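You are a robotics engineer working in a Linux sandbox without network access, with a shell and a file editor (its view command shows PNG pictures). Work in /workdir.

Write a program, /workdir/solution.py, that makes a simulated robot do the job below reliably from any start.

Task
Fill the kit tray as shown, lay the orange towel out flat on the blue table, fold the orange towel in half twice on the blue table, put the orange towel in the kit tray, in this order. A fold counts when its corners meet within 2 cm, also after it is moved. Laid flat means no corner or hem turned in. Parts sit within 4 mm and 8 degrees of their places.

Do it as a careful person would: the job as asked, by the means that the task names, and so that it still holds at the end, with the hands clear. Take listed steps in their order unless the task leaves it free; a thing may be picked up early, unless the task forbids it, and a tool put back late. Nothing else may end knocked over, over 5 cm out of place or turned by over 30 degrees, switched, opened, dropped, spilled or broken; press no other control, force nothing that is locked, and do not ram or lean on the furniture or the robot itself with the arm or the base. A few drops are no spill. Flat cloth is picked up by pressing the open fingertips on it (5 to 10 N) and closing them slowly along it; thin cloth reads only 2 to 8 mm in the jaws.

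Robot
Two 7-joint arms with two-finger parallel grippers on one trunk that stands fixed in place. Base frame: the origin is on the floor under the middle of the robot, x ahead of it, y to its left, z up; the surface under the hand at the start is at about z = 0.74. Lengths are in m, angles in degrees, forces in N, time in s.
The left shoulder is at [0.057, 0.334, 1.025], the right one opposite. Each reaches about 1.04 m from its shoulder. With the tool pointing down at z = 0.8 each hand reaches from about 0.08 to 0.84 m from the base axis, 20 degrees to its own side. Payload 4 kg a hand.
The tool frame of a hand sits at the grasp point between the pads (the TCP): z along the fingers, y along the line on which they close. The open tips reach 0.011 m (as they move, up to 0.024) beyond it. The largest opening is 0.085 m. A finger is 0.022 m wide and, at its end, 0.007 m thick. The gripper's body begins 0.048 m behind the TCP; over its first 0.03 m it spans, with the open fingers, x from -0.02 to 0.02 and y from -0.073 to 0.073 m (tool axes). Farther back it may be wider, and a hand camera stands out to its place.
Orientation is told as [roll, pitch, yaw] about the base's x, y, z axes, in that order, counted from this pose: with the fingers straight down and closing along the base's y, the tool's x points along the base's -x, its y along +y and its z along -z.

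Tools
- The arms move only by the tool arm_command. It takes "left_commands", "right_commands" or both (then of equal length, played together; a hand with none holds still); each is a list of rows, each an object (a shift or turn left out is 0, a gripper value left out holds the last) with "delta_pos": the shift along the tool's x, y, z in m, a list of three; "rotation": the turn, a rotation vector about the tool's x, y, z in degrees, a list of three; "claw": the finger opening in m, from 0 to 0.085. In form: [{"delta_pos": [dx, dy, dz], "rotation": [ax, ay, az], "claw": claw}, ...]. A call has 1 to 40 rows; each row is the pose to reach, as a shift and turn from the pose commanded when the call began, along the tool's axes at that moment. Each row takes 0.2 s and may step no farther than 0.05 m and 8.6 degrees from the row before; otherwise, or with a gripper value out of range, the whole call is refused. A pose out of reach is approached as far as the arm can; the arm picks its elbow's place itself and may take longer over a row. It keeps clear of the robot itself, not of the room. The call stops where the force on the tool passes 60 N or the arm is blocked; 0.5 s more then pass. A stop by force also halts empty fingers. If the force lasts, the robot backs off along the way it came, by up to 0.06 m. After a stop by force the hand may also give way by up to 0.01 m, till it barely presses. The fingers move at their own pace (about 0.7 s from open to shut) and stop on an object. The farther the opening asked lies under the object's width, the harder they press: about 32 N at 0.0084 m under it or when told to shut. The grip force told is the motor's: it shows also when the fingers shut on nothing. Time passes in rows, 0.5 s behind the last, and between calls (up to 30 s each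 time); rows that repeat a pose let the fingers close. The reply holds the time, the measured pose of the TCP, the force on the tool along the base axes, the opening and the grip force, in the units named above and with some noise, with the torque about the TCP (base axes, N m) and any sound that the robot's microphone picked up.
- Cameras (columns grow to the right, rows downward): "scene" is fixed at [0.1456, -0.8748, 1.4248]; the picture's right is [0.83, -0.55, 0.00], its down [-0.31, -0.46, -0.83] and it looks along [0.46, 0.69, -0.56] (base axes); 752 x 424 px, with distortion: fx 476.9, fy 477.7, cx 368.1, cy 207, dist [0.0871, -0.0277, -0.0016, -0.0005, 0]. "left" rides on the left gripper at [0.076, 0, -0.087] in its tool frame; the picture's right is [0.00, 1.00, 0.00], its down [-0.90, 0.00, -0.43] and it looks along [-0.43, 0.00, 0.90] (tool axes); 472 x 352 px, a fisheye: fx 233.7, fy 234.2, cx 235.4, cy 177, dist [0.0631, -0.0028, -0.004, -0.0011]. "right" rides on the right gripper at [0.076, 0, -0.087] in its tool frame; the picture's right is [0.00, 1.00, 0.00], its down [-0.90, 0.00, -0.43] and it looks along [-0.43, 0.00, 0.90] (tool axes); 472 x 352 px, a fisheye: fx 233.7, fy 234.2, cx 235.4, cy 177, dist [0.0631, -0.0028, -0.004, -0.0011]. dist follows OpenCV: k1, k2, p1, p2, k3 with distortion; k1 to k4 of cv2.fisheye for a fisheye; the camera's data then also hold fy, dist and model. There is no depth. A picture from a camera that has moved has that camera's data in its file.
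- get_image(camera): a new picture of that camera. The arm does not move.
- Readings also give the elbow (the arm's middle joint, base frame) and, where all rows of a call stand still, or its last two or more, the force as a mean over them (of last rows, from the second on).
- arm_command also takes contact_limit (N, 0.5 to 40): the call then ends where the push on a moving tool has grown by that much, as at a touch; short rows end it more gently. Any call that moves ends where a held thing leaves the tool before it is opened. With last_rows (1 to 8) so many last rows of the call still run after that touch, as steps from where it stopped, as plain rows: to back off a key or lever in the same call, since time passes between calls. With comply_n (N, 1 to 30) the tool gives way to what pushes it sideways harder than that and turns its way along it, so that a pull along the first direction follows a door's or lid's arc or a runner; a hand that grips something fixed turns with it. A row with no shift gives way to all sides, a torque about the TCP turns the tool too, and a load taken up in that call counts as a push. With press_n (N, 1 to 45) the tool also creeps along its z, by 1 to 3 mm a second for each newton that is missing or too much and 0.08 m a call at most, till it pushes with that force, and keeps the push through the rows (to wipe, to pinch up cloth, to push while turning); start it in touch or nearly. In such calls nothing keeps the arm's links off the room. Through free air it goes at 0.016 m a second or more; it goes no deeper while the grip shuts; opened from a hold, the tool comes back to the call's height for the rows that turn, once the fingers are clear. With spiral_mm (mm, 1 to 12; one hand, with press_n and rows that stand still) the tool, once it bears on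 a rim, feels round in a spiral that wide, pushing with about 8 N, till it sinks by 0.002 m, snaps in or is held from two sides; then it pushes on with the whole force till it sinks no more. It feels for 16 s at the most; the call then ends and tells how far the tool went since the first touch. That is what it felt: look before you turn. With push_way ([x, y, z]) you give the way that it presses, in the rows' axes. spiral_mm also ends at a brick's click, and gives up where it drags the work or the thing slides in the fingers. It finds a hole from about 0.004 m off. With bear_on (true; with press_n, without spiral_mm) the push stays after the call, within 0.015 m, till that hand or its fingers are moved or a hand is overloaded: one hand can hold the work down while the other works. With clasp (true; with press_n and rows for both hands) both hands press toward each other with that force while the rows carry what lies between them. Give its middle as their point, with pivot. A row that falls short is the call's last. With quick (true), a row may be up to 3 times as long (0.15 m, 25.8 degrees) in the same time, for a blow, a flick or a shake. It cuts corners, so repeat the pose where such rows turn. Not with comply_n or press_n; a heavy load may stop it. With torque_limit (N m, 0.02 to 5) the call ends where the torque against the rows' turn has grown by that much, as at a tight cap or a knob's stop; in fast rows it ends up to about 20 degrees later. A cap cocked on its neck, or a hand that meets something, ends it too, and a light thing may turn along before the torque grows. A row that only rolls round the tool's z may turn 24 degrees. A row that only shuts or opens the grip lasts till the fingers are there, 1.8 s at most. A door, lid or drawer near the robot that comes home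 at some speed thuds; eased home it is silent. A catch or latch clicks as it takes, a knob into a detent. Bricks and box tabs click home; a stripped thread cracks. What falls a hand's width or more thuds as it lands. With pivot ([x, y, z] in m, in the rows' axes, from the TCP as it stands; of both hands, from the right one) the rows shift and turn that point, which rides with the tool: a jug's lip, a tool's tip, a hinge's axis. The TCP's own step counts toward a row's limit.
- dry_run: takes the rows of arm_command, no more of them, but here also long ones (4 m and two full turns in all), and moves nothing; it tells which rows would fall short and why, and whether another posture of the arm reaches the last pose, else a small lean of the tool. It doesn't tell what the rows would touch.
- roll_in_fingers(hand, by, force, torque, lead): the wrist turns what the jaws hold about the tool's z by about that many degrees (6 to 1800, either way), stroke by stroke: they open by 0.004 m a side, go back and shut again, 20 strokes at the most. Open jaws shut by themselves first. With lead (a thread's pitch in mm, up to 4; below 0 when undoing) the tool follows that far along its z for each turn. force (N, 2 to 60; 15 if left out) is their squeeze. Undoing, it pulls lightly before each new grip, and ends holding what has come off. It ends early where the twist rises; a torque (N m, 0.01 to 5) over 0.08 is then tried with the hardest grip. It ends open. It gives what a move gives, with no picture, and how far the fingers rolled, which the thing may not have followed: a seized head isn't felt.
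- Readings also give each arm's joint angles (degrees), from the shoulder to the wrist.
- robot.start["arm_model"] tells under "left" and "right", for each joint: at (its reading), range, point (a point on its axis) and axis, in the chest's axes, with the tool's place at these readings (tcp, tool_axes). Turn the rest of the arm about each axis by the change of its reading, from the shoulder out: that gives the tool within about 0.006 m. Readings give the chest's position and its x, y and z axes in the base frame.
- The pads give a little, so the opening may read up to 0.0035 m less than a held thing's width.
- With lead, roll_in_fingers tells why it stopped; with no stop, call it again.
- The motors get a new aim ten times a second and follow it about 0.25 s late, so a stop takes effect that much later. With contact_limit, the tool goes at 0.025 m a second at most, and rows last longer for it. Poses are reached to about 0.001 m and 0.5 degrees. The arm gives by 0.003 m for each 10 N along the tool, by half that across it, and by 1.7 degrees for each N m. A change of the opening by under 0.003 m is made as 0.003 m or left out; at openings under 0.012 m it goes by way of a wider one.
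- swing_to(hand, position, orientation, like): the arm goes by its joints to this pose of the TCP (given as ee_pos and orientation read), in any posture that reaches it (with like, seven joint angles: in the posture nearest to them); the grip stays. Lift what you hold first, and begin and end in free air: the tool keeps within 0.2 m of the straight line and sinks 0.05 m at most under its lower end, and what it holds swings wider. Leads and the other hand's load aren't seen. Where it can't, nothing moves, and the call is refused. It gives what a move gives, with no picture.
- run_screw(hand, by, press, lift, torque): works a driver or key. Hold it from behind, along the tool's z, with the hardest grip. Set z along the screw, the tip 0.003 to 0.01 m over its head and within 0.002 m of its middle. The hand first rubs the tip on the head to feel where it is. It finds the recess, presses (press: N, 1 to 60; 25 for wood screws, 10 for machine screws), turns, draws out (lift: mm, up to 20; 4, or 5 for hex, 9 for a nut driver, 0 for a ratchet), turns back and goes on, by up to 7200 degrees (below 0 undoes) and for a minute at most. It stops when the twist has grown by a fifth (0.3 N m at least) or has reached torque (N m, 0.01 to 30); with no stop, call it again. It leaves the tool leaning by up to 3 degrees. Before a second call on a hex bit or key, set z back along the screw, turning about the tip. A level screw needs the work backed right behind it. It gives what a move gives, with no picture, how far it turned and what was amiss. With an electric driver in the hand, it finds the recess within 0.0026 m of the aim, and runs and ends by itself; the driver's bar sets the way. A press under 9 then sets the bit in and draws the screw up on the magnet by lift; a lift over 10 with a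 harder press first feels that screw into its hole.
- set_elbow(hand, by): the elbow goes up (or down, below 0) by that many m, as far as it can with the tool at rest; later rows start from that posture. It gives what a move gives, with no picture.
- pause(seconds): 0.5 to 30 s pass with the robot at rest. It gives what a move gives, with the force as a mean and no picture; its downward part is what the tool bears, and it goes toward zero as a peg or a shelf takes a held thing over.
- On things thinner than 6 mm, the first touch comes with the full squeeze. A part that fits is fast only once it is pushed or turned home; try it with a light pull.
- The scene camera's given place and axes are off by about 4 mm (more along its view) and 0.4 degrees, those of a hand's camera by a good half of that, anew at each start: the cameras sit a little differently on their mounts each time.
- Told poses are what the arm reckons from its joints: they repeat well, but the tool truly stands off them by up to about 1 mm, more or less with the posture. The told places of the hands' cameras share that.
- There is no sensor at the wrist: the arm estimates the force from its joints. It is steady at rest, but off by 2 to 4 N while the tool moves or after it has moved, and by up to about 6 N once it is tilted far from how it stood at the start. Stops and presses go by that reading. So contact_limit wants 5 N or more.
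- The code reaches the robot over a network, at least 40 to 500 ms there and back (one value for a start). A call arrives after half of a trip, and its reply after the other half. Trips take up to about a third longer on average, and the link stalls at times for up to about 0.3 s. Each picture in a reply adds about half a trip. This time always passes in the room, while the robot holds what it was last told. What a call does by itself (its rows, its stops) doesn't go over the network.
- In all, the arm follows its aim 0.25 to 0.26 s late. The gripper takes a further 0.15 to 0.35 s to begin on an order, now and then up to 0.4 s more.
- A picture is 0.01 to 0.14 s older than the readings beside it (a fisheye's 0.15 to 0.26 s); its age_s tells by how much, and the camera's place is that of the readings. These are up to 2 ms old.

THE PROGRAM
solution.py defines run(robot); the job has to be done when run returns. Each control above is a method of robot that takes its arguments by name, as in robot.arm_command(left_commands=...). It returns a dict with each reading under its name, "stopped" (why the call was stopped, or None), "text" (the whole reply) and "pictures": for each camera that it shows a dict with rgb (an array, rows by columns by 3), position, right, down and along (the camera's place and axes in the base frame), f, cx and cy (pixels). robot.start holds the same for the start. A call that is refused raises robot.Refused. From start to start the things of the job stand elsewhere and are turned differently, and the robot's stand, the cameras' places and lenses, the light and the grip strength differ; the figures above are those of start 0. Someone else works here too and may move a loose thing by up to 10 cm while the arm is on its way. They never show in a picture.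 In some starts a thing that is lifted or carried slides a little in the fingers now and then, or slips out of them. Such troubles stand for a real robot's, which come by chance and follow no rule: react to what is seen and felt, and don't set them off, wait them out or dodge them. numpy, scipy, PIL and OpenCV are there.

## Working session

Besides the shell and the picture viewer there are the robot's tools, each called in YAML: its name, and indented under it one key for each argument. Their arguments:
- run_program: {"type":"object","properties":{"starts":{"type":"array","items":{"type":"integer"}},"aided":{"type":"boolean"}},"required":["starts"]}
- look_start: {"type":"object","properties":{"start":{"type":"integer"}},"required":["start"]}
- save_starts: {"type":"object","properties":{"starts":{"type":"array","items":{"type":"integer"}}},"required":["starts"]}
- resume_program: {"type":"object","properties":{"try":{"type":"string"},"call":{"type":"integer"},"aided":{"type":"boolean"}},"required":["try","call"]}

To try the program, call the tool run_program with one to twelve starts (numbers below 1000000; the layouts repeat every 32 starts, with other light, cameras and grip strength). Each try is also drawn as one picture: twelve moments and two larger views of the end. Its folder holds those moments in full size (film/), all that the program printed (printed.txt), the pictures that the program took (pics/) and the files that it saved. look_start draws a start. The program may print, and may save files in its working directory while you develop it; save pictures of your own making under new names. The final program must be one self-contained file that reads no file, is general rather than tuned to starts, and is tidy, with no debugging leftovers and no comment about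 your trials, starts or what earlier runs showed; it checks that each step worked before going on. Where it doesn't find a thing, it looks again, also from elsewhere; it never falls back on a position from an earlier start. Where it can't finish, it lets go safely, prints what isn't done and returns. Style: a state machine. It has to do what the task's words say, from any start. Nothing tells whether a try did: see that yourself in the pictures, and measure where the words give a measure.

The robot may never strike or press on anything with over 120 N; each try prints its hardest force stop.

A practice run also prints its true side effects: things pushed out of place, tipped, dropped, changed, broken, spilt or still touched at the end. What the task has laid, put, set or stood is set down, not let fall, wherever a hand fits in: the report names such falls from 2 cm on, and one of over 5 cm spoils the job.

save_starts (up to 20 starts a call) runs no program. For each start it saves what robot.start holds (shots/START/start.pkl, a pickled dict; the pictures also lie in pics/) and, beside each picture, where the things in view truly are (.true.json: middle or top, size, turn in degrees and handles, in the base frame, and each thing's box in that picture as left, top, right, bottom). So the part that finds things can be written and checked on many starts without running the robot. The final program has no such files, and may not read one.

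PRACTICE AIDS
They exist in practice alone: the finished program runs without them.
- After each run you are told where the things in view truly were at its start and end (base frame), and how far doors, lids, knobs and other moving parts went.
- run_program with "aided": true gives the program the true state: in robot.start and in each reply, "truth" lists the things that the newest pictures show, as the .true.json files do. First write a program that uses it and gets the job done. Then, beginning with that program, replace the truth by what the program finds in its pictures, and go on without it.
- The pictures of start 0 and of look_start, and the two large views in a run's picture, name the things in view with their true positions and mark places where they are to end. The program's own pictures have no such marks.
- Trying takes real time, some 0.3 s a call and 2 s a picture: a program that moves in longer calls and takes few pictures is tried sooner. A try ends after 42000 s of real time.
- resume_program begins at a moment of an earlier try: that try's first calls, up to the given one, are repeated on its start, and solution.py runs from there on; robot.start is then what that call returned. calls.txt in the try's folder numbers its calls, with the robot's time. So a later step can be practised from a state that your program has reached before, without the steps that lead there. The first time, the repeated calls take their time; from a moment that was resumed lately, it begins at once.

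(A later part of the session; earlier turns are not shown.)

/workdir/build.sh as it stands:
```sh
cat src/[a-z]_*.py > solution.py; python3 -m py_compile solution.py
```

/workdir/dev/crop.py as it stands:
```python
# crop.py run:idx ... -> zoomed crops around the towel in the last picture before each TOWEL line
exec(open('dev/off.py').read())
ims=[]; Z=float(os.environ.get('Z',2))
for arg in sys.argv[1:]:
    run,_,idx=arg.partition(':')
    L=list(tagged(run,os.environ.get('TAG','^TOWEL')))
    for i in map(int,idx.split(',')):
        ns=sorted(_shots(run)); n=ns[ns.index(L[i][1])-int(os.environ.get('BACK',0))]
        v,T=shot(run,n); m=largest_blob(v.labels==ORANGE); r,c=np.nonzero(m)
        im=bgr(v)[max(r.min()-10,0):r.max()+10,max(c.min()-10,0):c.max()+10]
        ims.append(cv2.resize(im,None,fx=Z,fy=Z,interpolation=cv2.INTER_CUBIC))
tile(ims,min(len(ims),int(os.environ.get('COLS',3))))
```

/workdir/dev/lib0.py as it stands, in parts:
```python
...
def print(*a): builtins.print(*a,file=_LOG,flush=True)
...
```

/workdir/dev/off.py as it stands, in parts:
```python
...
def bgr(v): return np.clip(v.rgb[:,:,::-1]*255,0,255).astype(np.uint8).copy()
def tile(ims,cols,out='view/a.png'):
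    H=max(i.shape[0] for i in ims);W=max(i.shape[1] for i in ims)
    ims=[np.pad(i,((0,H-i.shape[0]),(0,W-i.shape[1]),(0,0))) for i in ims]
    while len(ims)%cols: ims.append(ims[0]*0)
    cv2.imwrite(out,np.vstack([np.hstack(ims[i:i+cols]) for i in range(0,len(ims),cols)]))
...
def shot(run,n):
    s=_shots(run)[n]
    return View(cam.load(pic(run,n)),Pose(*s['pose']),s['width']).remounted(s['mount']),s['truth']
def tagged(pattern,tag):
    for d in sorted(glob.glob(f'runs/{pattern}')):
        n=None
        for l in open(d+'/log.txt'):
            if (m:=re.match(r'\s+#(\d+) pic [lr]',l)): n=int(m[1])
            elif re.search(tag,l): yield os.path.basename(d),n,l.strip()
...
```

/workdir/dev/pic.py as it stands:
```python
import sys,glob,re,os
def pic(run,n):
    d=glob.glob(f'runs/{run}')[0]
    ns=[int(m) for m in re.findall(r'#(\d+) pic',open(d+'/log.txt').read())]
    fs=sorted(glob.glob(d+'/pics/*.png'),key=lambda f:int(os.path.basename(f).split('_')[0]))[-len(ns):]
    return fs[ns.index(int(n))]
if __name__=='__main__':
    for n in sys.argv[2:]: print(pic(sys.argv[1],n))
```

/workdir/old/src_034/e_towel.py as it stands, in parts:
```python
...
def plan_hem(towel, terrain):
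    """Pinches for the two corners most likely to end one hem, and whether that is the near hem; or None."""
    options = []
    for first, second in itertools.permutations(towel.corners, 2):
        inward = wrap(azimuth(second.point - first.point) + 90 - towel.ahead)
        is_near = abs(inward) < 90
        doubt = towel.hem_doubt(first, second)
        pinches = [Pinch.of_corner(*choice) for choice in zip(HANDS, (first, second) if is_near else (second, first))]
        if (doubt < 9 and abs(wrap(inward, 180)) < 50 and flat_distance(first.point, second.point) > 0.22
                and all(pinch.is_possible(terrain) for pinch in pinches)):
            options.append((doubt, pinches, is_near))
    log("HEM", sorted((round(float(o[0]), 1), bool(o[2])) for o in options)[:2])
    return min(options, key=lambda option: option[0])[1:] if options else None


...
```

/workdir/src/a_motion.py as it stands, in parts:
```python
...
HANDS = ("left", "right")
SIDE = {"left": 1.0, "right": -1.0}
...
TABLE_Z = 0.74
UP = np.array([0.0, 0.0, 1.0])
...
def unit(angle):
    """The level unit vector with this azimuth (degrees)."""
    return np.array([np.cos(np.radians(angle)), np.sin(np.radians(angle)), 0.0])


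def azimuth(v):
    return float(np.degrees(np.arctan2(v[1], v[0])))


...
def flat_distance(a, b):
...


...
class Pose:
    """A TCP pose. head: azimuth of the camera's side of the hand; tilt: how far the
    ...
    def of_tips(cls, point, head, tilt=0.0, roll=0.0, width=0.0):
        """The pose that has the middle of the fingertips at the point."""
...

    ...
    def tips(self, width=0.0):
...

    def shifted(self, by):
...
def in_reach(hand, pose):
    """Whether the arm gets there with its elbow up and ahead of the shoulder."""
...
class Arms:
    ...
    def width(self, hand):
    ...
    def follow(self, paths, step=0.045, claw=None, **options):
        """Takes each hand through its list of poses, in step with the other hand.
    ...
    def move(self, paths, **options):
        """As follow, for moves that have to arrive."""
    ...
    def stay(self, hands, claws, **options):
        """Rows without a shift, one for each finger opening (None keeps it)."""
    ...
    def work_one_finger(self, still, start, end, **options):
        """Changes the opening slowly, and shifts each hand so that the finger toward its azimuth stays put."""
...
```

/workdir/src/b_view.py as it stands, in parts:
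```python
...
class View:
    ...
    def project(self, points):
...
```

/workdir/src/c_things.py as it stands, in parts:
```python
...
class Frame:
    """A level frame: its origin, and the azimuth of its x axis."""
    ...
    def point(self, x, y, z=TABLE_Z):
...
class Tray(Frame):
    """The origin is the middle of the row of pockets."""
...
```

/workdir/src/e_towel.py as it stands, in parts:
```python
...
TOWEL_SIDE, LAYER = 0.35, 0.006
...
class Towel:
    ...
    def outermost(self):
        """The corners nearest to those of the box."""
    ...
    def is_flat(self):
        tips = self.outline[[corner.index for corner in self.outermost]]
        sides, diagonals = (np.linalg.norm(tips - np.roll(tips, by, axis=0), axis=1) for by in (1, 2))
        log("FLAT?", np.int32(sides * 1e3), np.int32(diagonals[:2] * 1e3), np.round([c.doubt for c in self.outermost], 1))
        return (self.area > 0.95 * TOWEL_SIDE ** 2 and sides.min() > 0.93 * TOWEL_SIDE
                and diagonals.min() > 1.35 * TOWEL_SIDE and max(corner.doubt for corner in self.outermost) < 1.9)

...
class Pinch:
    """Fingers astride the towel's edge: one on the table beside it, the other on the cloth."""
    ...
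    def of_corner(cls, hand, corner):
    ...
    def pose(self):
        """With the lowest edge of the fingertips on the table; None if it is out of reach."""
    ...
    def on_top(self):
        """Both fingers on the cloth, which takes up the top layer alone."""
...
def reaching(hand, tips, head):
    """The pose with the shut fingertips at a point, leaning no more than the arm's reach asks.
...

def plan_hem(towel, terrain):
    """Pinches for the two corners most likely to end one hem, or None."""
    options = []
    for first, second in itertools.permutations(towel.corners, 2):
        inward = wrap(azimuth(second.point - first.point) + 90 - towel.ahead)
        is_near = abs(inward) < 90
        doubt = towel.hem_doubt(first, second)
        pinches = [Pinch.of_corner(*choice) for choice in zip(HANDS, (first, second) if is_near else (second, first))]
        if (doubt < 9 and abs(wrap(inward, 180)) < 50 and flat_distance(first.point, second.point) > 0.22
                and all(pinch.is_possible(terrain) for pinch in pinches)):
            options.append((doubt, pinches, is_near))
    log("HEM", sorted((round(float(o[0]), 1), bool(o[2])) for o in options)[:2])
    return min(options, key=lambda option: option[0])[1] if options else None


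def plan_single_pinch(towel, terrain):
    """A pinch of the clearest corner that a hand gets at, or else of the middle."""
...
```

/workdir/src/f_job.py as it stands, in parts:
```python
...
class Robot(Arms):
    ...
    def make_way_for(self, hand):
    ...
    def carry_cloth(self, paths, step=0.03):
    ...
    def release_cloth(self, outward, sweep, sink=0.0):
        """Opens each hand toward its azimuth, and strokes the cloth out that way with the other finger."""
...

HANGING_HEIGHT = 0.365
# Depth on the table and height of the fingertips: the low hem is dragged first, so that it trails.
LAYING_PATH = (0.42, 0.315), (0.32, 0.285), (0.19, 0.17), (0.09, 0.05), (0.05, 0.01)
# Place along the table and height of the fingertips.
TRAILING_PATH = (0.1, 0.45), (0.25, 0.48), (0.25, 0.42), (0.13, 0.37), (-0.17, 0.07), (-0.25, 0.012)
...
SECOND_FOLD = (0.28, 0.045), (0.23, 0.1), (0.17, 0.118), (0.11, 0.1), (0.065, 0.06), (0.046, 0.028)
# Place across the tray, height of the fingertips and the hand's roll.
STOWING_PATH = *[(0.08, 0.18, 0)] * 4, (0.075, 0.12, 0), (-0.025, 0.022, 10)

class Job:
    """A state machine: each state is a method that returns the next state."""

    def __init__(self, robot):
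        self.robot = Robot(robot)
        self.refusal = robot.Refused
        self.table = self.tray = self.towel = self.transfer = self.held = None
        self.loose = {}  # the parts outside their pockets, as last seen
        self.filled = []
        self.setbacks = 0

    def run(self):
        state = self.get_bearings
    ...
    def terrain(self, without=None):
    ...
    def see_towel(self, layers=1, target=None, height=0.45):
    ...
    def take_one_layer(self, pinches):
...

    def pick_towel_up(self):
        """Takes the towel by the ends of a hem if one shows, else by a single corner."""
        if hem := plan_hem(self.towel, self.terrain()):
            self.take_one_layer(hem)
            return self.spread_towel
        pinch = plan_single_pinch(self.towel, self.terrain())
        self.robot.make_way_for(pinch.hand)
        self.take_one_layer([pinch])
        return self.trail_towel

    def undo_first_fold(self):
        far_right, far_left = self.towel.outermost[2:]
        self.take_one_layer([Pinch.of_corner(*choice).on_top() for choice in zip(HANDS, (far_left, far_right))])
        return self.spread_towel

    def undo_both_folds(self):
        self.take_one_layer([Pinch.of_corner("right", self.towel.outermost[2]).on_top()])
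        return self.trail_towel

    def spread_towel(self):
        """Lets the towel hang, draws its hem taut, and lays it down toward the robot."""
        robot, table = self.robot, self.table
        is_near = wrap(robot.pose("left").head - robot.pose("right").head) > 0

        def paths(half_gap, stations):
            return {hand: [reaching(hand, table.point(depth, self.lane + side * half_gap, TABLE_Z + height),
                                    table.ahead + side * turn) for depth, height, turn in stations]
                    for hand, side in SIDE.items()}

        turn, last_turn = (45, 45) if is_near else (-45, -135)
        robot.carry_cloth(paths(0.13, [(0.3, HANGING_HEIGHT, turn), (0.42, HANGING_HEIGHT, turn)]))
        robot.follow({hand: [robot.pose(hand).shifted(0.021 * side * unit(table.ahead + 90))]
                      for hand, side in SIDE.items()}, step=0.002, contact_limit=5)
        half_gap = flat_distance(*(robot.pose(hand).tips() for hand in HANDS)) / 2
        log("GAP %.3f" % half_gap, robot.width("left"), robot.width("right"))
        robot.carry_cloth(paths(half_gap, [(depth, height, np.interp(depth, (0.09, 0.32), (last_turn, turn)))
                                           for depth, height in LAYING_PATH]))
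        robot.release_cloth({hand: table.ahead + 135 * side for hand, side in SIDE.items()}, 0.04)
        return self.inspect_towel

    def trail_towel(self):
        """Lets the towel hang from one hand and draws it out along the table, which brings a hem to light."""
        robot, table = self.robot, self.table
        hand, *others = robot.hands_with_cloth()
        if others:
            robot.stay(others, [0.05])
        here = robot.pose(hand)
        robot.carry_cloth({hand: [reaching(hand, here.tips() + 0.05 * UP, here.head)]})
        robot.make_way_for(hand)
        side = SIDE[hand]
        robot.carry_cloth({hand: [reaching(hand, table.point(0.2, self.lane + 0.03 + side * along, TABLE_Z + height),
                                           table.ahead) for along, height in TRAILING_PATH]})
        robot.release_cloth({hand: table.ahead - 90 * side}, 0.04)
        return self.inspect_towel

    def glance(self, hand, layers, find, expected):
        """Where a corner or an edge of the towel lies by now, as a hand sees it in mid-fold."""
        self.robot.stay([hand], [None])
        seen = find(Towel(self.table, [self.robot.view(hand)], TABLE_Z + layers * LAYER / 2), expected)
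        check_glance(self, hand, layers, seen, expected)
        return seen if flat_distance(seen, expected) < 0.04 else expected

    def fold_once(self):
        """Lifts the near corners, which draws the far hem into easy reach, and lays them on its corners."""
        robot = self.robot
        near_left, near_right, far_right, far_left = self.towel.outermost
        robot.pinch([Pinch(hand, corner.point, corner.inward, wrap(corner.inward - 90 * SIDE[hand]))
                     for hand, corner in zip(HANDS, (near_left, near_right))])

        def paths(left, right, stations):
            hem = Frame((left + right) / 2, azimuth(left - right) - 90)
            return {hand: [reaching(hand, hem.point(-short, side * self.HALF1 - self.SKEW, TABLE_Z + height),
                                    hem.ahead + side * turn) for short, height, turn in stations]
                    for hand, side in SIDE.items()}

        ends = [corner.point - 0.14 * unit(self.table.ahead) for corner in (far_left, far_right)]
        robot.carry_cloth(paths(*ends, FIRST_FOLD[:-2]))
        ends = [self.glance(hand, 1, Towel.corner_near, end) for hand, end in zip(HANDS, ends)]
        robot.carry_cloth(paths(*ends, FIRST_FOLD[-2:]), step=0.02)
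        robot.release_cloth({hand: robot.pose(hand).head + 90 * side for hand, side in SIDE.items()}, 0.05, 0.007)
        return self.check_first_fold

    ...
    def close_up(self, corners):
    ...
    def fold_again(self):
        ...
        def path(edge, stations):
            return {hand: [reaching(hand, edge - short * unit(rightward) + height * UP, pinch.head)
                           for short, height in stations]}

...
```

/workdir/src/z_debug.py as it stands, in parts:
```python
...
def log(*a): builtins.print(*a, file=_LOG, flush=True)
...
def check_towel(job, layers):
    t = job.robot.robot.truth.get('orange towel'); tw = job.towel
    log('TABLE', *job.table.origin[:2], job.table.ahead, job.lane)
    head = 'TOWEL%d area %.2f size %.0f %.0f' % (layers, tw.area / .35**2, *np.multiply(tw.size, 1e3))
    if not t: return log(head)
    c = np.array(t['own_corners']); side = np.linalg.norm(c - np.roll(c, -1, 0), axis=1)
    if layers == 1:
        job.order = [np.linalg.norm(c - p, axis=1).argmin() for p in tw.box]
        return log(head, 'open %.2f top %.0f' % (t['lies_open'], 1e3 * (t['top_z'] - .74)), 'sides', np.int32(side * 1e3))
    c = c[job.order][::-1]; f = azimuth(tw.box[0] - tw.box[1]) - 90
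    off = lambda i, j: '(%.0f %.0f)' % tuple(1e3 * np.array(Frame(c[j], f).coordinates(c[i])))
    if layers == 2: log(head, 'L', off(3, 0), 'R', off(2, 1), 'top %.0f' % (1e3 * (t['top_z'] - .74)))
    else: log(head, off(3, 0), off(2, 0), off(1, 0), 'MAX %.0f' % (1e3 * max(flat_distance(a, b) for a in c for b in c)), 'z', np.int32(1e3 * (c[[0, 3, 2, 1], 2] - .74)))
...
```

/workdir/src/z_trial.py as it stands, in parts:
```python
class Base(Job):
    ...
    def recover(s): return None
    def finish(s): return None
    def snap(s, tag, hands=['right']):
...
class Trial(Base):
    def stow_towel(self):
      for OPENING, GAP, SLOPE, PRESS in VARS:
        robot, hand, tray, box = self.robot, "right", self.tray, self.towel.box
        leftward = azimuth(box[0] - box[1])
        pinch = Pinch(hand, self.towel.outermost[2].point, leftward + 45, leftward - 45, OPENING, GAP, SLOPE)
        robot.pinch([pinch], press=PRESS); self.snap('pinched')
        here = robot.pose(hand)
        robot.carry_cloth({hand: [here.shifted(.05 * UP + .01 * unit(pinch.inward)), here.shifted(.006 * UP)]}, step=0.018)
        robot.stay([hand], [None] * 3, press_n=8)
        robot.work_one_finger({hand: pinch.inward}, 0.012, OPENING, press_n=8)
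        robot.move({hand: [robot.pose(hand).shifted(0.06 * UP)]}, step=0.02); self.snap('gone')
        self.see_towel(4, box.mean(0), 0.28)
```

```bash
cd /workdir && for d in runs/036_start{26,16,9,14,15,17}; do echo $d; awk '/^FLAT/{fl=$0} /^TOWEL1/{printf "\n%d: %s top%s %s ", n++, $3, $10, fl} /^STATE (spread|trail|fold_once|undo)/{printf "%s ", substr($2,1,6); if($2=="fold_once")q=1; if($2~/undo/)q=0} !q&&/^(GRIP|HEM|GAP|SETBACK)/{printf "%s ", substr($0,1,34)}' $d/log.txt | sed 's/FLAT? //; s/GRIP //g; s/0\.00//g; s/True/N/g; s/False/F/g' | cut -c1-175; echo; done
```

```text
runs/036_start26
SETBACK the wax pot has moved 
0: 0.33 top74  HEM [(6.6, N)] [43, 36] spread GAP 0.151 4 33 
1: 0.96 top10 [223 169 167 175] [287 225] [3.8 3.3 4.  6.1] HEM [(0.9, F), (3.3, N)] [26, 4] spread GAP 0.149 23 4 
2: 0.96 top19 [339 328 333 341] [470 479] [1.2 1.3 0.7 0.3] HEM [(1.7, F), (1.9, N)] [36, 33] spread GAP 0.146 36 26 
3: 0.92 top17 [336 336 336 339] [485 468] [1.  0.8 0.7 0.9] HEM [(1.2, F), (2.4, N)] [23, 4] spread GAP 0.150 23 4 
4: 0.91 top19 [323 334 316 340] [459 471] [1.1 1.2 0.9 0.5] HEM [(1.5, N), (2.1, F)] [26, 33] spread GAP 0.150 26 23 
5: 0.97 top15 [299 340 322 341] [468 454] [0.6 0.7 0.9 1.3] fold_o undo_b [53] trail_ 
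6: 0.61 top32 [339 332 341 340] [478 478] [0.9 0.7 0.8 0.7] HEM [(2.3, N), (5.7, F)] [63, 4] [43] spread GAP 0.149 4 36 
7: 0.96 top11 [245 315 328 207] [437 296] [4.6 0.4 1.1 7.2] HEM [(1.2, F), (3.2, N)] [26, 33] spread GAP 0.151 23 33 
8: 0.88 top16 [339 335 332 342] [470 483] [1.  1.9 0.7 0.5] HEM [(2.3, F), (2.5, N)] [43, 5] spread GAP 0.150 4 43 
9: 0.73 top40 [300 336 301 345] [455 455] [1.1 0.9 1.  1. ] HEM [(1.4, F), (5.3, N)] [36, 36] spread GAP 0.150 33 36 
10: 0.88 top14 [252 351 229 341] [414 428] [1.5 5.1 0.7 0.7] HEM [(1.7, N), (2.1, F)] [26, 43] spread GAP 0.151 26 43 
11: 0.98 top12 [300 341 307 344] [461 455] [0.8 0.7 1.1 1. ] fold_o undo_b [5] trail_ 

runs/036_start16

0: 0.34 top76  HEM [(6.5, N)] [41, 32] spread GAP 0.152 41 32 
1: 0.96 top10 [224 176 162 179] [283 236] [1.4 3.  6.2 4.3] HEM [(1.2, F), (2.6, N)] [24, 41] spread GAP 0.150 24 41 
2: 0.95 top21 [341 332 331 342] [470 482] [1.1 1.1 0.8 0.7] HEM [(1.5, F), (3.4, N)] [28, 24] spread GAP 0.151 28 24 
3: 0.97 top9 [320 333 335 341] [473 467] [2.4 1.2 0.8 0.8] fold_o undo_b [36] trail_ 
4: 0.48 top33 [341 338 326 340] [474 478] [0.6 0.7 0.9 0.5] HEM [(7.3, N), (8.9, F)] [24, 43] spread GAP 0.151 24 41 
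5: 0.96 top14 [ 73 389 103 388] [404 392] [4.1 2.9 5.9 3.7] fold_o undo_b [41] trail_ 
6: 0.40 top54 [339 331 337 340] [478 474] [1.  1.  0.6 0.9] HEM [(3.1, F), (6.9, N)] [0.0, 48] SETBACK the towel has slipped out trail_ 
7: 0.52 top31 [124 305 178 334] [330 372] [3.3 1.5 1.  2.3] HEM [(1.7, N), (5.2, F)] [43, 24] spread GAP 0.150 41 24 
8: 0.97 top10 [127 372 128 365] [381 399] [4.1 2.8 2.  1.6] fold_o 

runs/036_start9
SETBACK the applicator block has m 
0: 0.35 top78  HEM [(4.4, N), (7.5, F)] [4, 23] spread GAP 0.151 4 23 
1: 0.98 top12 [220 176 164 203] [295 235] [2.5 3.4 2.3 4.6] fold_o undo_b [59] trail_ 
2: 0.47 top29 [343 337 341 344] [479 486] [1.3 1.  0.8 0.5] HEM [(2.6, F), (3.2, N)] [4, 4] spread GAP 0.151 4 36 
3: 0.60 top30 [124 333 172 347] [351 388] [4.6 0.7 0.5 2. ] HEM [(3.4, N), (4.5, F)] [65, 29] [36] spread GAP 0.151 32 23 
4: 0.62 top34 [157 344 273 282] [356 393] [2.5 0.5 7.2 1. ] HEM [(4.5, N), (4.7, F)] [43, 32] spread GAP 0.150 43 29 
5: 0.99 top9 [181 326 286 281] [354 403] [2.7 1.2 3.9 1.4] fold_o undo_b [43] trail_ 
6: 0.50 top33 [341 340 339 342] [477 486] [1.2 0.8 0.7 0.7] HEM [(3.3, F), (5.5, N)] [4, 23] spread GAP 0.152 4 2 SETBACK a move ended early (stoppe trail_ 
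7: 0.44 top37 [143 345 178 345] [374 387] [3.8 0.7 0.7 2.5] HEM [(2.8, N), (6.1, F)] [4, 43] spread GAP 0.150 36 43 
8: 0.64 top19 [156 346 114 331] [388 338] [0.8 2.  2.8 4.3] HEM [(1.1, F), (3.1, N)] [29, 29] spread GAP 0.151 23 23 
9: 0.91 top19 [229 350 199 344] [414 400] [1.7 1.8 0.8 0.7] HEM [(2.0, N), (5.6, F)] [29, 36] spread GAP 0.151 29 36 
10: 0.93 top19 [301 335 325 343] [468 456] [0.9 0.8 1.  1.5] HEM [(1.8, N), (2.2, F)] [32, 4] spread GAP 0.151 29 36 
11: 0.94 top14 [310 340 325 349] [472 466] [0.7 0.9 1.  0.9] HEM [(1.5, N), (2.2, F)] [29, 4] spread GAP 0.151 29 36 

runs/036_start14

0: 0.35 top77  HEM [(4.9, N), (6.3, N)] [77, 44] [73] spread GAP 0.149 64 24 
1: 0.97 top17 [206 149 183 195] [281 232] [3.7 4.  1.6 9.1] HEM [(4.0, N), (7.2, F)] [68, 4] [64] spread GAP 0.151 48 4 
2: 0.95 top16 [313 333 341 343] [453 487] [5.3 0.8 0.6 0.5] HEM [(1.0, F), (3.6, N)] [4, 44] spread GAP 0.150 4 44 
3: 0.98 top20 [310 334 336 344] [451 485] [2.  1.2 0.6 0.4] fold_o undo_b [79] [79] trail_ 
4: 0.35 top48 [335 339 336 341] [482 473] [1.1 0.9 0.8 0.7] HEM [(3.9, F), (7.6, N)] [35, 59] spread GAP 0.146 33 44 
5: 0.85 top25 [323 204 252  72] [289 320] [0.4 2.7 9.  3.3] HEM [(1.6, N), (3.5, F)] [35, 35] spread GAP 0.152 33 29 
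6: 0.96 top20 [308 344 283 320] [427 461] [0.6 0.9 5.8 1.1] HEM [(2.1, N), (5.8, F)] [48, 4] spread GAP 0.151 35 4 
7: 0.99 top10 [318 336 339 339] [483 459] [1.1 1.  0.7 1.6] fold_o undo_b [53] SETBACK a move ended early (stoppe 
8: 0.31 top44 [341 341 342 342] [484 482] [0.8 0.8 0.6 0.6] HEM [] [84] [79] trail_ 
9: 0.30 top66 [172 201 156 178] [241 260] [1.9 2.8 3.4 1.1] HEM [(5.1, N), (6.9, F)] [73, 77] [77, 0.0132] spread GAP 0.130 64 77 
10: 0.76 top17 [195 127 227 134] [253 243] [2.  2.  3.7 2.6] HEM [(1.8, F), (2.2, F)] [44, 44] spread GAP 0.152 35 44 
11: 0.98 top12 [276 233 333 336] [333 473] [12.5  1.1  0.7  0.8] fold_o 

runs/036_start15
SETBACK the applicator block has m 
0: 0.34 top75  HEM [(4.3, N), (8.1, F)] [44, 29] spread GAP 0.151 44 29 
1: 0.98 top8 [226 171 164 188] [295 226] [3.1 3.4 1.3 5.5] fold_o undo_b [6] trail_ 
2: 0.49 top22 [341 335 339 342] [479 482] [1.3 0.7 0.5 0.6] HEM [(2.0, F), (2.2, N)] [44, 32] spread GAP 0.151 44 29 
3: 0.52 top38 [162 341 168 342] [379 380] [1.3 0.6 0.7 1.4] HEM [(3.1, N), (4.7, F)] [64, 4] [72] spread GAP 0.150 64 4 
4: 0.59 top33 [151 287 268 286] [322 375] [7.5 1.9 0.9 1.9] HEM [(4.1, N), (4.5, F)] [6, 44] spread GAP 0.150 52 4 
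5: 0.59 top40 [153 339 244 281] [348 381] [3.3 0.7 5.5 1.3] HEM [(3.1, N), (4.6, F)] [52, 4] spread GAP 0.152 52 4 
6: 0.60 top34 [161 257 278 299] [313 377] [23.4  4.   0.8  6.1] HEM [(4.0, N), (4.5, F)] [4, 4] spread GAP 0.146 36 4 
7: 0.60 top32 [166 259 276 299] [309 384] [22.7  4.2  1.   5.6] HEM [(4.9, F), (5.9, N)] [48, 4] spread GAP 0.151 48 36 
8: 0.70 top31 [168 260 287 294] [317 383] [7.  2.6 1.  5.4] HEM [(1.6, F), (5.6, N)] [36, 32] spread GAP 0.142 32 29 
9: 0.97 top13 [198 340 304 339] [395 442] [4.4 4.6 0.9 0.9] HEM [(3.0, N), (6.1, F)] [32, 32] spread GAP 0.151 32 29 
10: 0.97 top11 [340 330 337 340] [481 472] [0.7 1.2 0.6 0.6] fold_o undo_b [36] trail_ 
11: 0.45 top36 [338 337 338 340] [482 475] [0.8 0.9 0.5 0.6] HEM [(2.9, F), (3.6, N)] [29, 32] spread GAP 0.151 29 29 

runs/036_start17

0: 0.34 top75  HEM [(5.5, N)] [43, 37] spread GAP 0.152 4 0.0 SETBACK the towel has slipped out trail_ 
1: 0.44 top37 [224 156 181 179] [289 230] [3.5 3.7 2.4 5.6] HEM [(5.8, F), (6.3, N)] [47, 59] spread GAP 0.150 4 47 
2: 0.55 top31 [129 319  75 388] [336 394] [ 4.8  7.3  5.7 10.2] HEM [(3.2, F), (4.1, F)] [37, 43] spread GAP 0.151 31 43 
3: 0.91 top21 [179 393 104 282] [378 343] [ 4.   5.4 23.4  8. ] HEM [(1.9, N), (3.0, F)] [37, 37] spread GAP 0.150 31 37 
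4: 0.99 top14 [304 341 335 340] [476 459] [0.8 0.9 2.2 1.3] fold_o undo_b [65] [68] trail_ 
5: 0.49 top29 [342 340 342 342] [482 485] [0.8 0.6 0.7 0.6] HEM [(2.0, F), (2.7, N)] [37, 4] spread GAP 0.152 28 19 
6: 0.95 top22 [340 165 343 165] [383 376] [1.6 2.  0.9 0.6] HEM [(1.7, F), (1.9, N)] [4, 4] spread GAP 0.151 4 4 
7: 0.96 top15 [318 340 333 343] [478 465] [0.5 1.1 0.7 1. ] fold_o undo_b [4] trail_ 
8: 0.45 top38 [327 337 336 344] [476 474] [0.4 0.7 0.5 0.5] HEM [] [28] trail_ 
9: 0.65 top31 [ 89 384 152 369] [451 321] [6.3 4.6 4.  5.5] HEM [(3.3, N), (5.3, F)] [81, 4] [28] spread SETBACK a move ended early (stoppe trail_ 
10: 0.55 top30 [201 358 154 364] [317 471] [7.5 1.7 4.2 2.3] HEM [(5.9, F), (5.9, N)] [59, 43] spread SETBACK a move ended early (out of trail_ SETBACK a move ended early (out
11: 0.50 top26 [126 334 127 403] [318 446] [5.8 6.7 6.7 6.2] HEM [(3.6, F), (5.8, F)] [43, 68] [77] spread GAP 0.151 43 43 
```

```bash
cd /workdir && cat dev/tv.py; rm -f view/a.png; TAG=^TOWEL1 BACK=1 Z=1.2 COLS=5 python3 dev/crop.py 036_start26:1,2,3,4,7,8,9,10 036_start9:9,10,11 036_start16:1,2 036_start17:3,6
```

```text
# tv.py pattern[:i,j..] ... -> top views of the towel at each TOWEL line
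exec(open('dev/off.py').read())
ims=[]; cell=float(os.environ.get('CELL',.002))
for arg in sys.argv[1:]:
    pat,_,idx=arg.partition(':')
    for d in sorted(glob.glob('runs/'+pat)):
        L=list(tagged(os.path.basename(d),'^TOWEL'))
        for i in (map(int,idx.split(',')) if idx else range(len(L))):
            if i>=len(L): continue
            run,n,l=L[i]; ns=sorted(_shots(run)); v,T=shot(run,n); v0,_=shot(run,ns[ns.index(n)-1])
            m=re.search(r'TABLE (\S+) (\S+) (\S+) (\S+)',open(d+'/log.txt').read())
            if m: tb=Frame(np.array([float(m[1]),float(m[2]),0]),float(m[3])); lane=float(m[4])
            else: c=np.array(T['blue table_top']['top']); tb=Frame(np.array([c[0]-.364,0,0]),0); lane=max(0,c[1]+.105)
            x,y=np.mgrid[.46:-.04:-cell,lane+.3:lane-.3:-cell]; g=tb.point(x,y,.743)
            im=np.where((v.labels_at(g)==UNSEEN)[...,None],v0.sample(bgr(v0),g),v.sample(bgr(v),g))
            for j,c in enumerate(T['orange towel']['own_corners'] if T else []):
                a,b=tb.coordinates(c); cv2.circle(im,(int((lane+.3-b)/cell),int((.46-a)/cell)),3,(0,255,0),-1)
            cv2.putText(im,'%s:%d'%(run,i),(2,12),0,.45,(0,0,0)); ims.append(im)
tile(ims,min(len(ims),int(os.environ.get('COLS',5))))
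```

View /workdir/view/a.png

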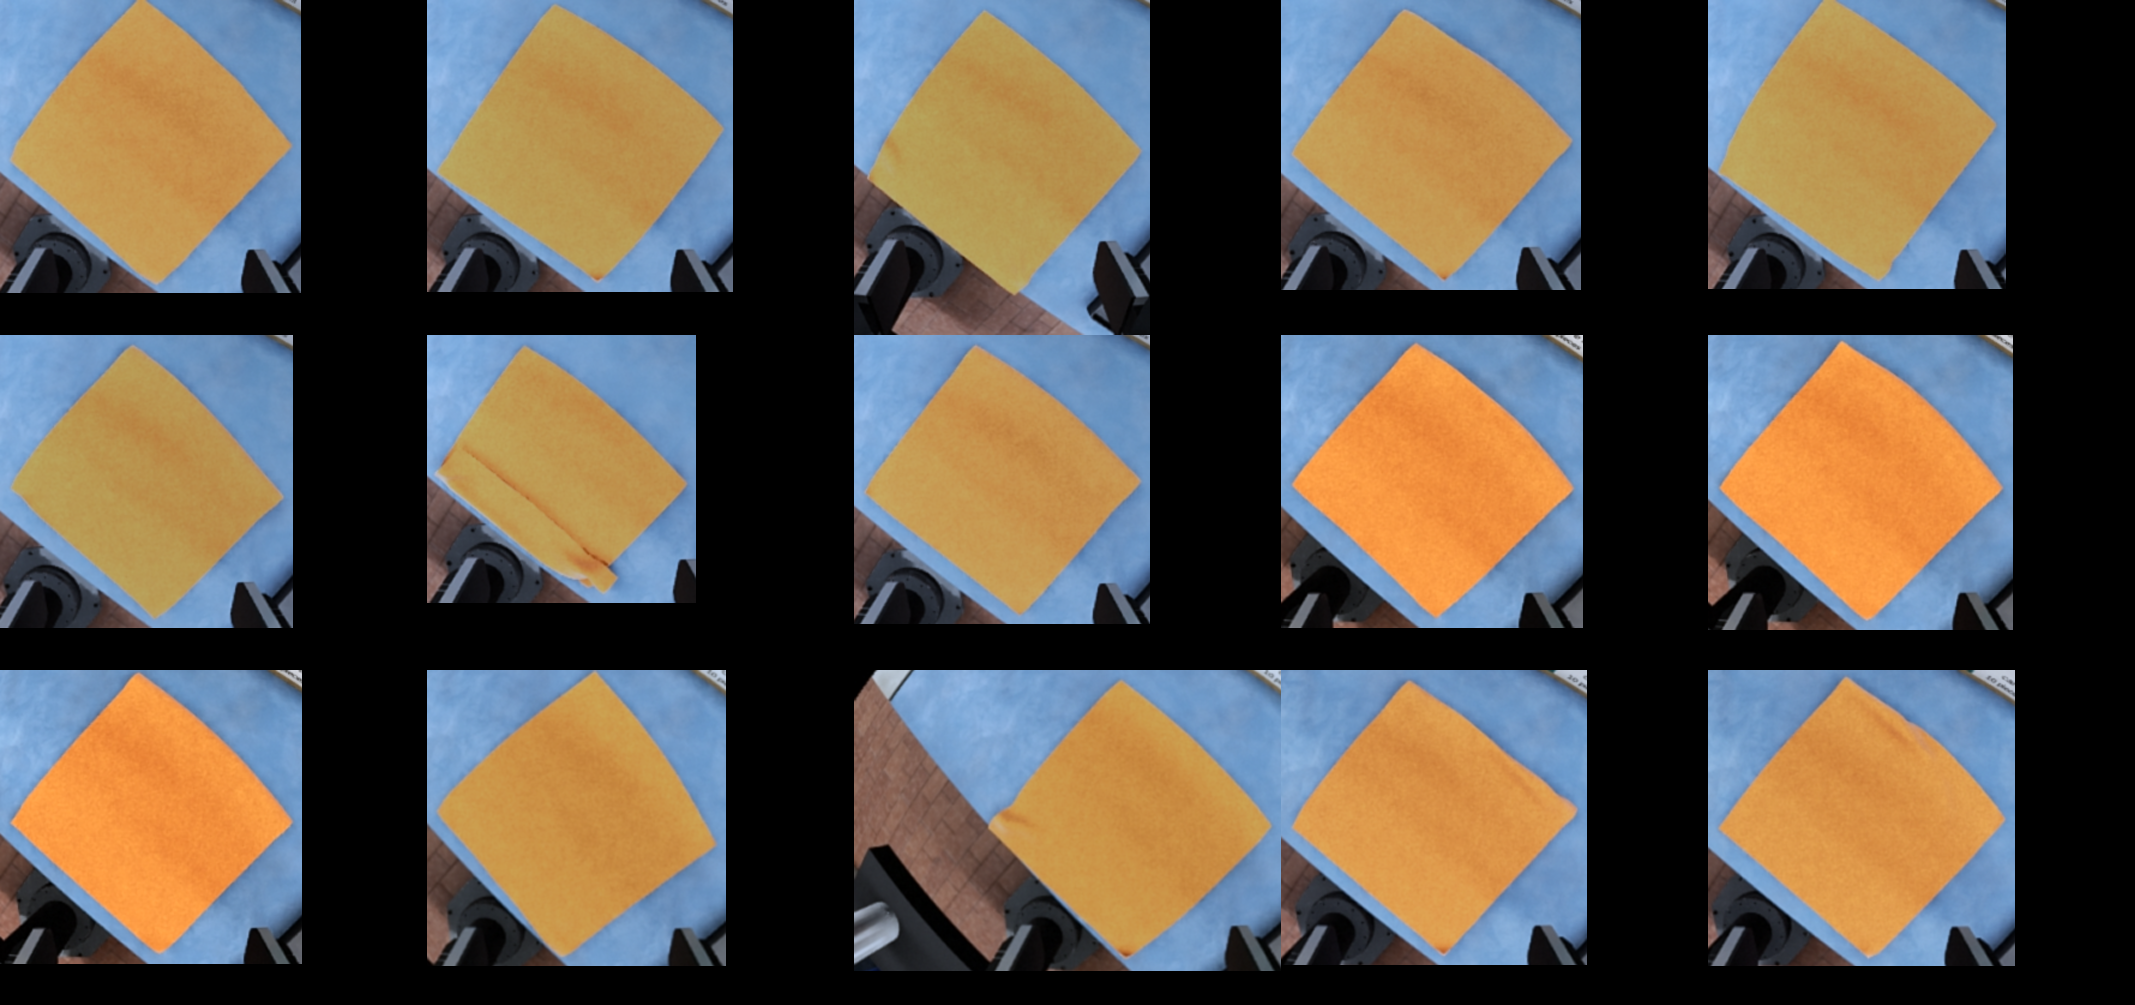

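```bash
cd /workdir && awk '/^STATE fold_once/{f=1} f{print} /^STATE check_first/{exit}' runs/036_start14/log.txt | cut -c1-150 | sed -n '8,30p'; grep -B4 -m1 "^STATE fold_once" runs/036_start14/log.txt; rm -f view/a.png; python3 - <<'E'
exec(open('dev/off.py').read())
run='036_start14'; L=[x for x in tagged(run,'^GLANCE . .*true|^STATE fold_once|^TOWEL2')]
ims=[]
for i in (0,1,2,3,8,9,10,11):
    v,T=shot(run,L[i][1]); im=bgr(v)
    for p in v.project(np.array(T['orange towel']['own_corners'])): cv2.circle(im,tuple(np.int32(p)),3,(0,255,0),-1)
    ims.append(cv2.resize(im,None,fx=.75,fy=.75))
tile(ims,4)
E
```

```text
   #297 710.7 l [0.4261, 0.1421, 0.7671] [-3.2, 0.2, 40.6] F [-0.2, 3.5, 6.7] w 0.004 4.1 q [26, 38, 0, 116, -4, 24, 117] {'press_n': 7} 
   #297 710.7 r [0.4148, -0.1486, 0.7659] [2.9, 0.0, -50.8] F [-2.4, -3.1, 5.9] w 0.0044 3.5 q [2, 43, -35, 118, 48, 31, 57] {'press_n': 7} 
GRIP [0.004, 0.0044]
   #298 714.6 l [0.5207, 0.1164, 0.861] [0.3, -0.1, 112.4] F [-0.8, 1.9, 1.0] w 0.0035 2.8 q [38, 38, 21, 90, -16, 55, 56]  
   #298 714.6 r [0.5078, -0.173, 0.8608] [-0.3, 0.2, -117.6] F [-1.0, -0.8, -0.5] w 0.004 3.3 q [0, 38, -30, 96, 22, 52, 24]  
   #299 715.6 l [0.5206, 0.1164, 0.8609] [0.4, -0.2, 112.3] F [-0.4, 1.8, 0.8] w 0.0035 2.9 q [38, 39, 21, 90, -16, 55, 56]  
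   #300 pic left
GLANCE l (47 -58) true(-11 -1)
   #301 717.2 r [0.5076, -0.1732, 0.861] [-0.2, 0.3, -117.5] F [-1.0, -1.2, -0.3] w 0.004 2.8 q [0, 38, -30, 96, 22, 52, 24]  
   #302 pic right
GLANCE r (20 -54) true(-0 5)
   #303 719.9 l [0.5755, 0.1149, 0.7822] [-0.3, -0.1, 132.8] F [-0.6, 1.9, 0.5] w 0.0035 3.1 q [36, 51, 23, 82, -23, 52, 41]  
   #303 719.9 r [0.5611, -0.1758, 0.7819] [0.2, -0.2, -137.6] F [-0.2, -1.1, 0.2] w 0.004 2.5 q [5, 48, -20, 89, 21, 47, 9]  
   #304 723.7 l [0.5912, 0.1303, 0.7828] [-0.3, 0.0, 132.7] F [-1.1, 1.2, 0.1] w 0.0504 0.0 q [33, 52, 23, 80, -22, 53, 43]  
   #304 723.7 r [0.5771, -0.1926, 0.7822] [0.2, -0.1, -137.5] F [0.0, -1.4, -2.8] w 0.0504 0.1 q [3, 50, -20, 86, 21, 48, 11]  
   #305 726.7 l [0.6282, 0.1642, 0.8156] [0.1, 0.2, 132.7] F [-1.0, 0.9, 0.8] w 0.0504 0.1 q [28, 52, 24, 72, -22, 60, 46]  
   #305 726.7 r [0.6108, -0.2295, 0.8154] [0.2, 0.0, -137.5] F [0.1, -2.3, -2.0] w 0.0504 0.1 q [-2, 49, -23, 79, 21, 56, 17]  
STATE check_first_fold
   #293 pic right
TABLE 0.37373641946150216 -0.008124704770902226 -1.2453642667683482 0.011428477898078715
TOWEL1 area 0.98 size 353 345 open 1.00 top 20 sides [335 334 338 331]
FLAT? [335 339 336 341] [482 473] [1.1 0.9 0.8 0.7]
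STATE fold_once
```

View /workdir/view/a.png

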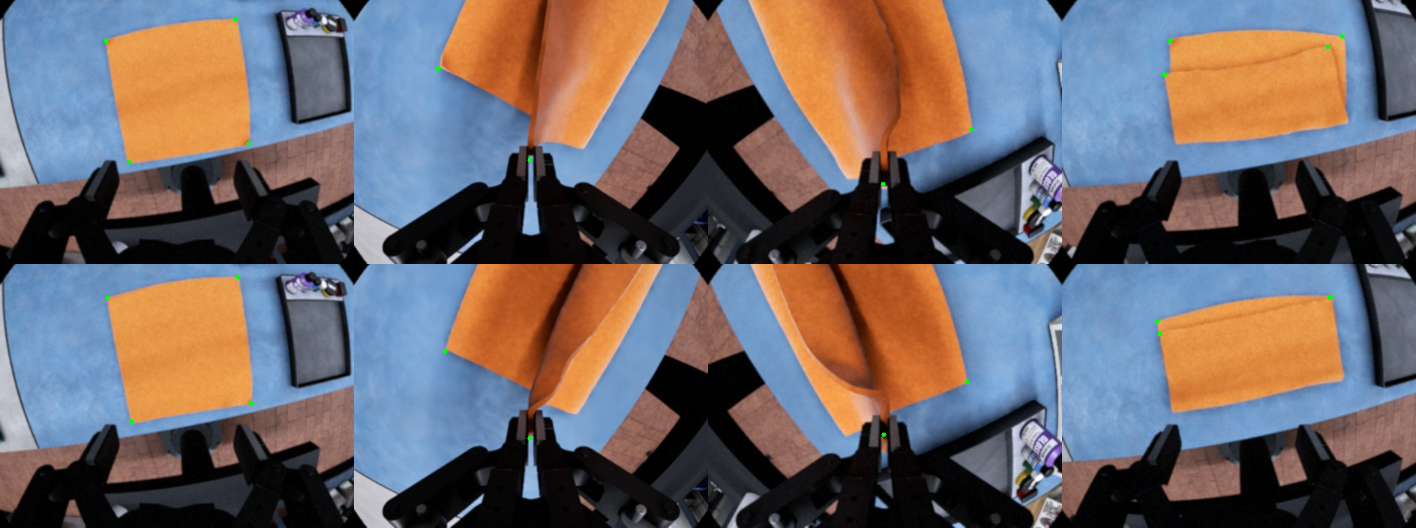

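```bash
cd /workdir && cp -r src old/src_036 && python3 - <<'E'
p='src/f_job.py'; s=open(p).read()
def between(a,b): return s[s.index(a):s.index(b)]
s=s.replace(between("HANGING_HEIGHT = ","# Place along the table and height"),'''HANGING = 0.365
# Depth on the table and height of the fingertips. The low hem is dragged first, so that it trails.
LAYING_BACK = ((0.3, HANGING), (0.42, HANGING), (0.42, 0.315), (0.32, 0.28), (0.16, 0.265), (0.22, HANGING),
               *[(0.42, HANGING)] * 3, (0.42, 0.315), (0.32, 0.285), (0.19, 0.17), (0.09, 0.05), (0.05, 0.01))
LAYING_FORTH = ((0.2, HANGING), (-0.03, HANGING), (-0.03, 0.27), (0.1, 0.25), (0.22, 0.15), (0.31, 0.05), (0.355, 0.01))
''')
s=s.replace(between("# Place across the tray","\n\nclass Job"),'''# Distance short of the last place, height of the fingertips and the hand's roll.
STOWING_PATH = *[(0.165, 0.26, 0)] * 4, (0.16, 0.185, 0), (0, 0.022, 11)
''')
s=s.replace(between("    def pick_towel_up","    def undo_first_fold"),'''    def pick_towel_up(self):
        """Takes the towel by the ends of a hem if one shows, else by a single corner."""
        if self.towel.area < self.area_before + 0.01 * TOWEL_SIDE ** 2:
            self.by_near_hem = not self.by_near_hem
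        self.area_before = self.towel.area
        if hem := plan_hem(self.towel, self.terrain(), self.by_near_hem):
            pinches, self.by_near_hem = hem
            self.take_one_layer(pinches)
            return self.spread_towel
        pinch = plan_single_pinch(self.towel, self.terrain())
        self.robot.make_way_for(pinch.hand)
        self.take_one_layer([pinch])
        return self.trail_towel

''')
s=s.replace("""        self.setbacks = 0

""","""        self.by_near_hem, self.area_before = True, 0.0  # of the last try at spreading the towel
        self.setbacks = 0

""",1)
s=s.replace(between("    def spread_towel","    def trail_towel"),'''    def spread_towel(self):
        """Lets the towel hang, draws its hem taut, and lays it down with that hem last."""
        robot, table = self.robot, self.table
        stations, turn = (LAYING_BACK, 45) if self.by_near_hem else (LAYING_FORTH, -45)

        def paths(half_gap, stations):
            return {hand: [reaching(hand, table.point(depth, self.lane + side * half_gap, TABLE_Z + height),
                                    table.ahead + side * turn) for depth, height in stations]
                    for hand, side in SIDE.items()}

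        robot.carry_cloth(paths(0.125, stations[:2]))
        robot.follow({hand: [robot.pose(hand).shifted(0.022 * side * unit(table.ahead + 90))]
                      for hand, side in SIDE.items()}, step=0.002, contact_limit=5)
        half_gap = flat_distance(*(robot.pose(hand).tips() for hand in HANDS)) / 2
        log("GAP %.3f" % half_gap, robot.width("left"), robot.width("right"))
        robot.carry_cloth(paths(half_gap, stations[2:]))
        robot.release_cloth({hand: table.ahead + side * (turn + 90) for hand, side in SIDE.items()}, 0.04, 0.005)
        return self.inspect_towel

''')
s=s.replace("""        return seen if flat_distance(seen, expected) < 0.04 else expected""","""        return seen if flat_distance(seen, expected) < 0.1 / layers else expected""")
s=s.replace("hem.point(-short, side * self.HALF1 - self.SKEW, TABLE_Z + height)","hem.point(0.001 * side - 0.005 - short, side * self.HALF1 - self.SKEW, TABLE_Z + height)")
s=s.replace("corner.point - 0.14 * unit","corner.point - 0.155 * unit")
s=s.replace("edge - short * unit(rightward) + height * UP","edge - short * unit(rightward) - 0.005 * unit(rightward + 90) + height * UP")
s=s.replace(between("    def stow_towel","    def finish"),'''    def stow_towel(self):
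        """Takes the towel by its four corners, and lays it into the tray with these last."""
        robot, hand, tray, box = self.robot, "right", self.tray, self.towel.box
        inward = azimuth(box[0] - box[1]) + 45
        pinch = Pinch(hand, self.towel.outermost[2].point, inward, inward - 90, self.OPEN4, 0.004, 0.88 / self.OPEN4)
        robot.pinch([pinch], press=9)
        log("TILT", pinch.pose.tilt)
        bed = Frame(tray.point((Tray.NEAR_END - Tray.INSERT_HALF_DEPTH) / 2, 0), tray.ahead + 45)
        last = 0.01 - flat_distance(robot.pose(hand).tips(), box.mean(0))
        path = [reaching(hand, robot.pose(hand).tips() + 0.12 * unit(inward) + 0.25 * UP, pinch.head)]
        path += [replace(reaching(hand, bed.point(last + short, 0, TABLE_Z + height), bed.ahead - 90)) if not roll else
                 Pose.of_tips(bed.point(last + short, 0, TABLE_Z + height), bed.ahead - 90, 0, roll)
                 for short, height, roll in STOWING_PATH]
        robot.carry_cloth({hand: path}, step=0.018)
        robot.stay([hand], [None] * 3, press_n=8)
        robot.work_one_finger({hand: bed.ahead}, 0.012, pinch.opening, press_n=8)
        robot.move({hand: [robot.pose(hand).shifted(0.08 * UP)]}, step=0.02)
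        return self.check_stowed

    OPEN4 = 0.078

    def check_stowed(self):
        towel = self.see_towel(5, self.tray.point(-0.16, 0.0), 0.28)
        self.close_up({"right": towel.outermost[1]})
        return self.finish

''')
s=s.replace("""        self.take_one_layer([Pinch.of_corner("right", self.towel.outermost[2]).on_top()])
""","""        self.take_one_layer([Pinch.of_corner("right", self.towel.outermost[1]).on_top()])
        self.area_before = 0.0
""")
open(p,'w').write(s)
p='src/e_towel.py'; s=open(p).read()
s=s.replace("sides.min() > 0.93 *","sides.min() > 0.94 *").replace("diagonals.min() > 1.35","diagonals.min() > 1.33")
s=s.replace("def plan_hem(towel, terrain):","def plan_hem(towel, terrain, prefer_near):").replace('''most likely to end one hem, or None."""''','''most likely to end one hem and whether it is the near one, or None."""''')
s=s.replace("options.append((doubt, pinches, is_near))","options.append((doubt + 2 * (is_near != prefer_near), pinches, is_near))").replace("option[0])[1] if options","option[0])[1:] if options")
open(p,'w').write(s)
p='src/z_debug.py'; s=open(p).read()
s=s.replace("f = azimuth(tw.box[0] - tw.box[1]) - 90","f = azimuth(tw.box[0] - tw.box[1]) - 90 - 90 * (layers == 5)")
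open(p,'w').write(s)
E
cat > dev/trial_cycles.py <<'E'
class Trial(Job):
    cycles = looks = 0
    def finish(s):
        s.cycles += 1; s.OPEN4 = (.078, .062)[s.cycles % 2]
        return s.undo_both_folds if s.cycles < 2 else Job.finish(s)
    def inspect_towel(s):
        s.looks += 1
        return Job.inspect_towel(s) if s.looks < 9 else None
E
cp dev/trial_cycles.py src/z_trial.py; sh build.sh
cat > /tmp/reach.py <<'E'
exec(open('dev/off.py').read())
for edge in (.38,.43,.48):
  for ty in (-.545,-.445,-.295):
    tb=Frame(np.array([edge,0,0]),0); lane=max(0,ty+.44); out=[]
    for st,turn in ((LAYING_BACK,45),(LAYING_FORTH,-45)):
        P=[reaching(h,tb.point(d,lane+s*.147,.74+z),s*turn) for h,s in SIDE.items() for d,z in st]
        out.append((round(min(p.tilt for p in P)),round(max(p.tilt for p in P)),round(max(abs(p.roll) for p in P)), round(P[-1].tilt), round(P[-1].roll)))
    p=Pinch('right',tb.point(.225,lane-.185),135,45,.078,.004,11).pose
    bed=Frame(np.array([edge+.322-.158,ty,0]),45)
    q=[reaching('right',bed.point(-.045+s,0,.74+z),-45) for s,z,r in STOWING_PATH]
    print(edge,ty,out,p and p.tilt,[(round(x.tilt),round(x.roll)) for x in q[3:]],in_reach('right',Pose.of_tips(bed.point(-.085,0,.75),-45,0,11)))
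E
python3 /tmp/reach.py
```

```text
0.38 -0.545 [(0, 16, 25, 0, 0), (0, 0, 0, 0, 0)] 0 [(0, 0), (0, 0), (0, 0)] True
0.38 -0.445 [(0, 16, 25, 0, 0), (0, 0, 0, 0, 0)] 0 [(0, 0), (0, 0), (0, 0)] True
0.38 -0.295 [(0, 32, 32, 0, 0), (-12, 8, 0, 8, 0)] 0 [(0, 0), (0, 0), (0, 0)] True
0.43 -0.545 [(0, 22, 31, 0, 0), (0, 8, 0, 8, 0)] 0 [(0, 0), (0, 0), (0, 0)] True
0.43 -0.445 [(0, 22, 31, 0, 0), (0, 8, 0, 8, 0)] 0 [(0, 0), (0, 0), (0, 0)] True
0.43 -0.295 [(0, 24, 39, 0, 0), (0, 16, 0, 16, 0)] 0 [(0, 0), (0, 0), (0, 0)] True
0.48 -0.545 [(0, 26, 35, 0, 0), (0, 20, 0, 20, 0)] 0 [(8, 0), (4, 0), (0, 0)] True
0.48 -0.445 [(0, 26, 35, 0, 0), (0, 20, 0, 20, 0)] 0 [(8, 0), (0, 0), (0, 0)] True
0.48 -0.295 [(0, 29, 45, 0, 0), (0, 28, 0, 28, 0)] 6 [(12, 0), (4, 0), (0, 0)] True
```

```bash
cd /workdir && sed -i 's/(-0.03, HANGING), (-0.03, 0.27)/(-0.05, HANGING), (-0.05, 0.27)/' src/f_job.py && sh build.sh && cat > dev/dg.py <<'E'
# dg.py pattern -> compact digest of the towel stages
import sys,glob,re
for d in sorted(glob.glob('runs/'+sys.argv[1])):
    out='\n'+d[5:]; n=0
    for l in open(d+'/log.txt'):
        l=l.strip(); w=l.split()
        if l.startswith('TOWEL1'): out+='\n %d: %s'%(n,w[2])+(' t'+w[9] if len(w)>9 else ''); n+=1; a=float(w[2])
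        elif l.startswith('FLAT?') and a>.8: out+=' '+re.sub(r'\s+',' ',l[6:].split(']')[0])+']'
        elif l.startswith('GRIP'): out+=' g'+'/'.join('%.0f'%(1e4*x) for x in eval(l[5:]))
        elif l.startswith('HEM'): out+=' '+','.join('%.1f%s'%(x,'FN'[y]) for x,y in eval(l[4:]))
        elif l.startswith('GAP'): out+=' >%.0f/%.0f'%(1e4*float(w[2]),1e4*float(w[3]))
        elif l.startswith('SETBACK'): out+=' !'+l[8:60]
        elif re.match('STATE (trail|undo|nudge)',l): out+=' '+w[1][:6]
        elif re.match('TOWEL[245]',l): out+=('\n   ' if l[5]!='4' else ' | ')+'T'+l[5]+' '+re.sub(r' z \[.*| top.*','',' '.join(w[4:]))
        elif re.match('SEEN|DONE|NOT|Traceback',l): out+=' '+l[:60]
    print(out,end='')
print()
E
```

```text
(no output)
```

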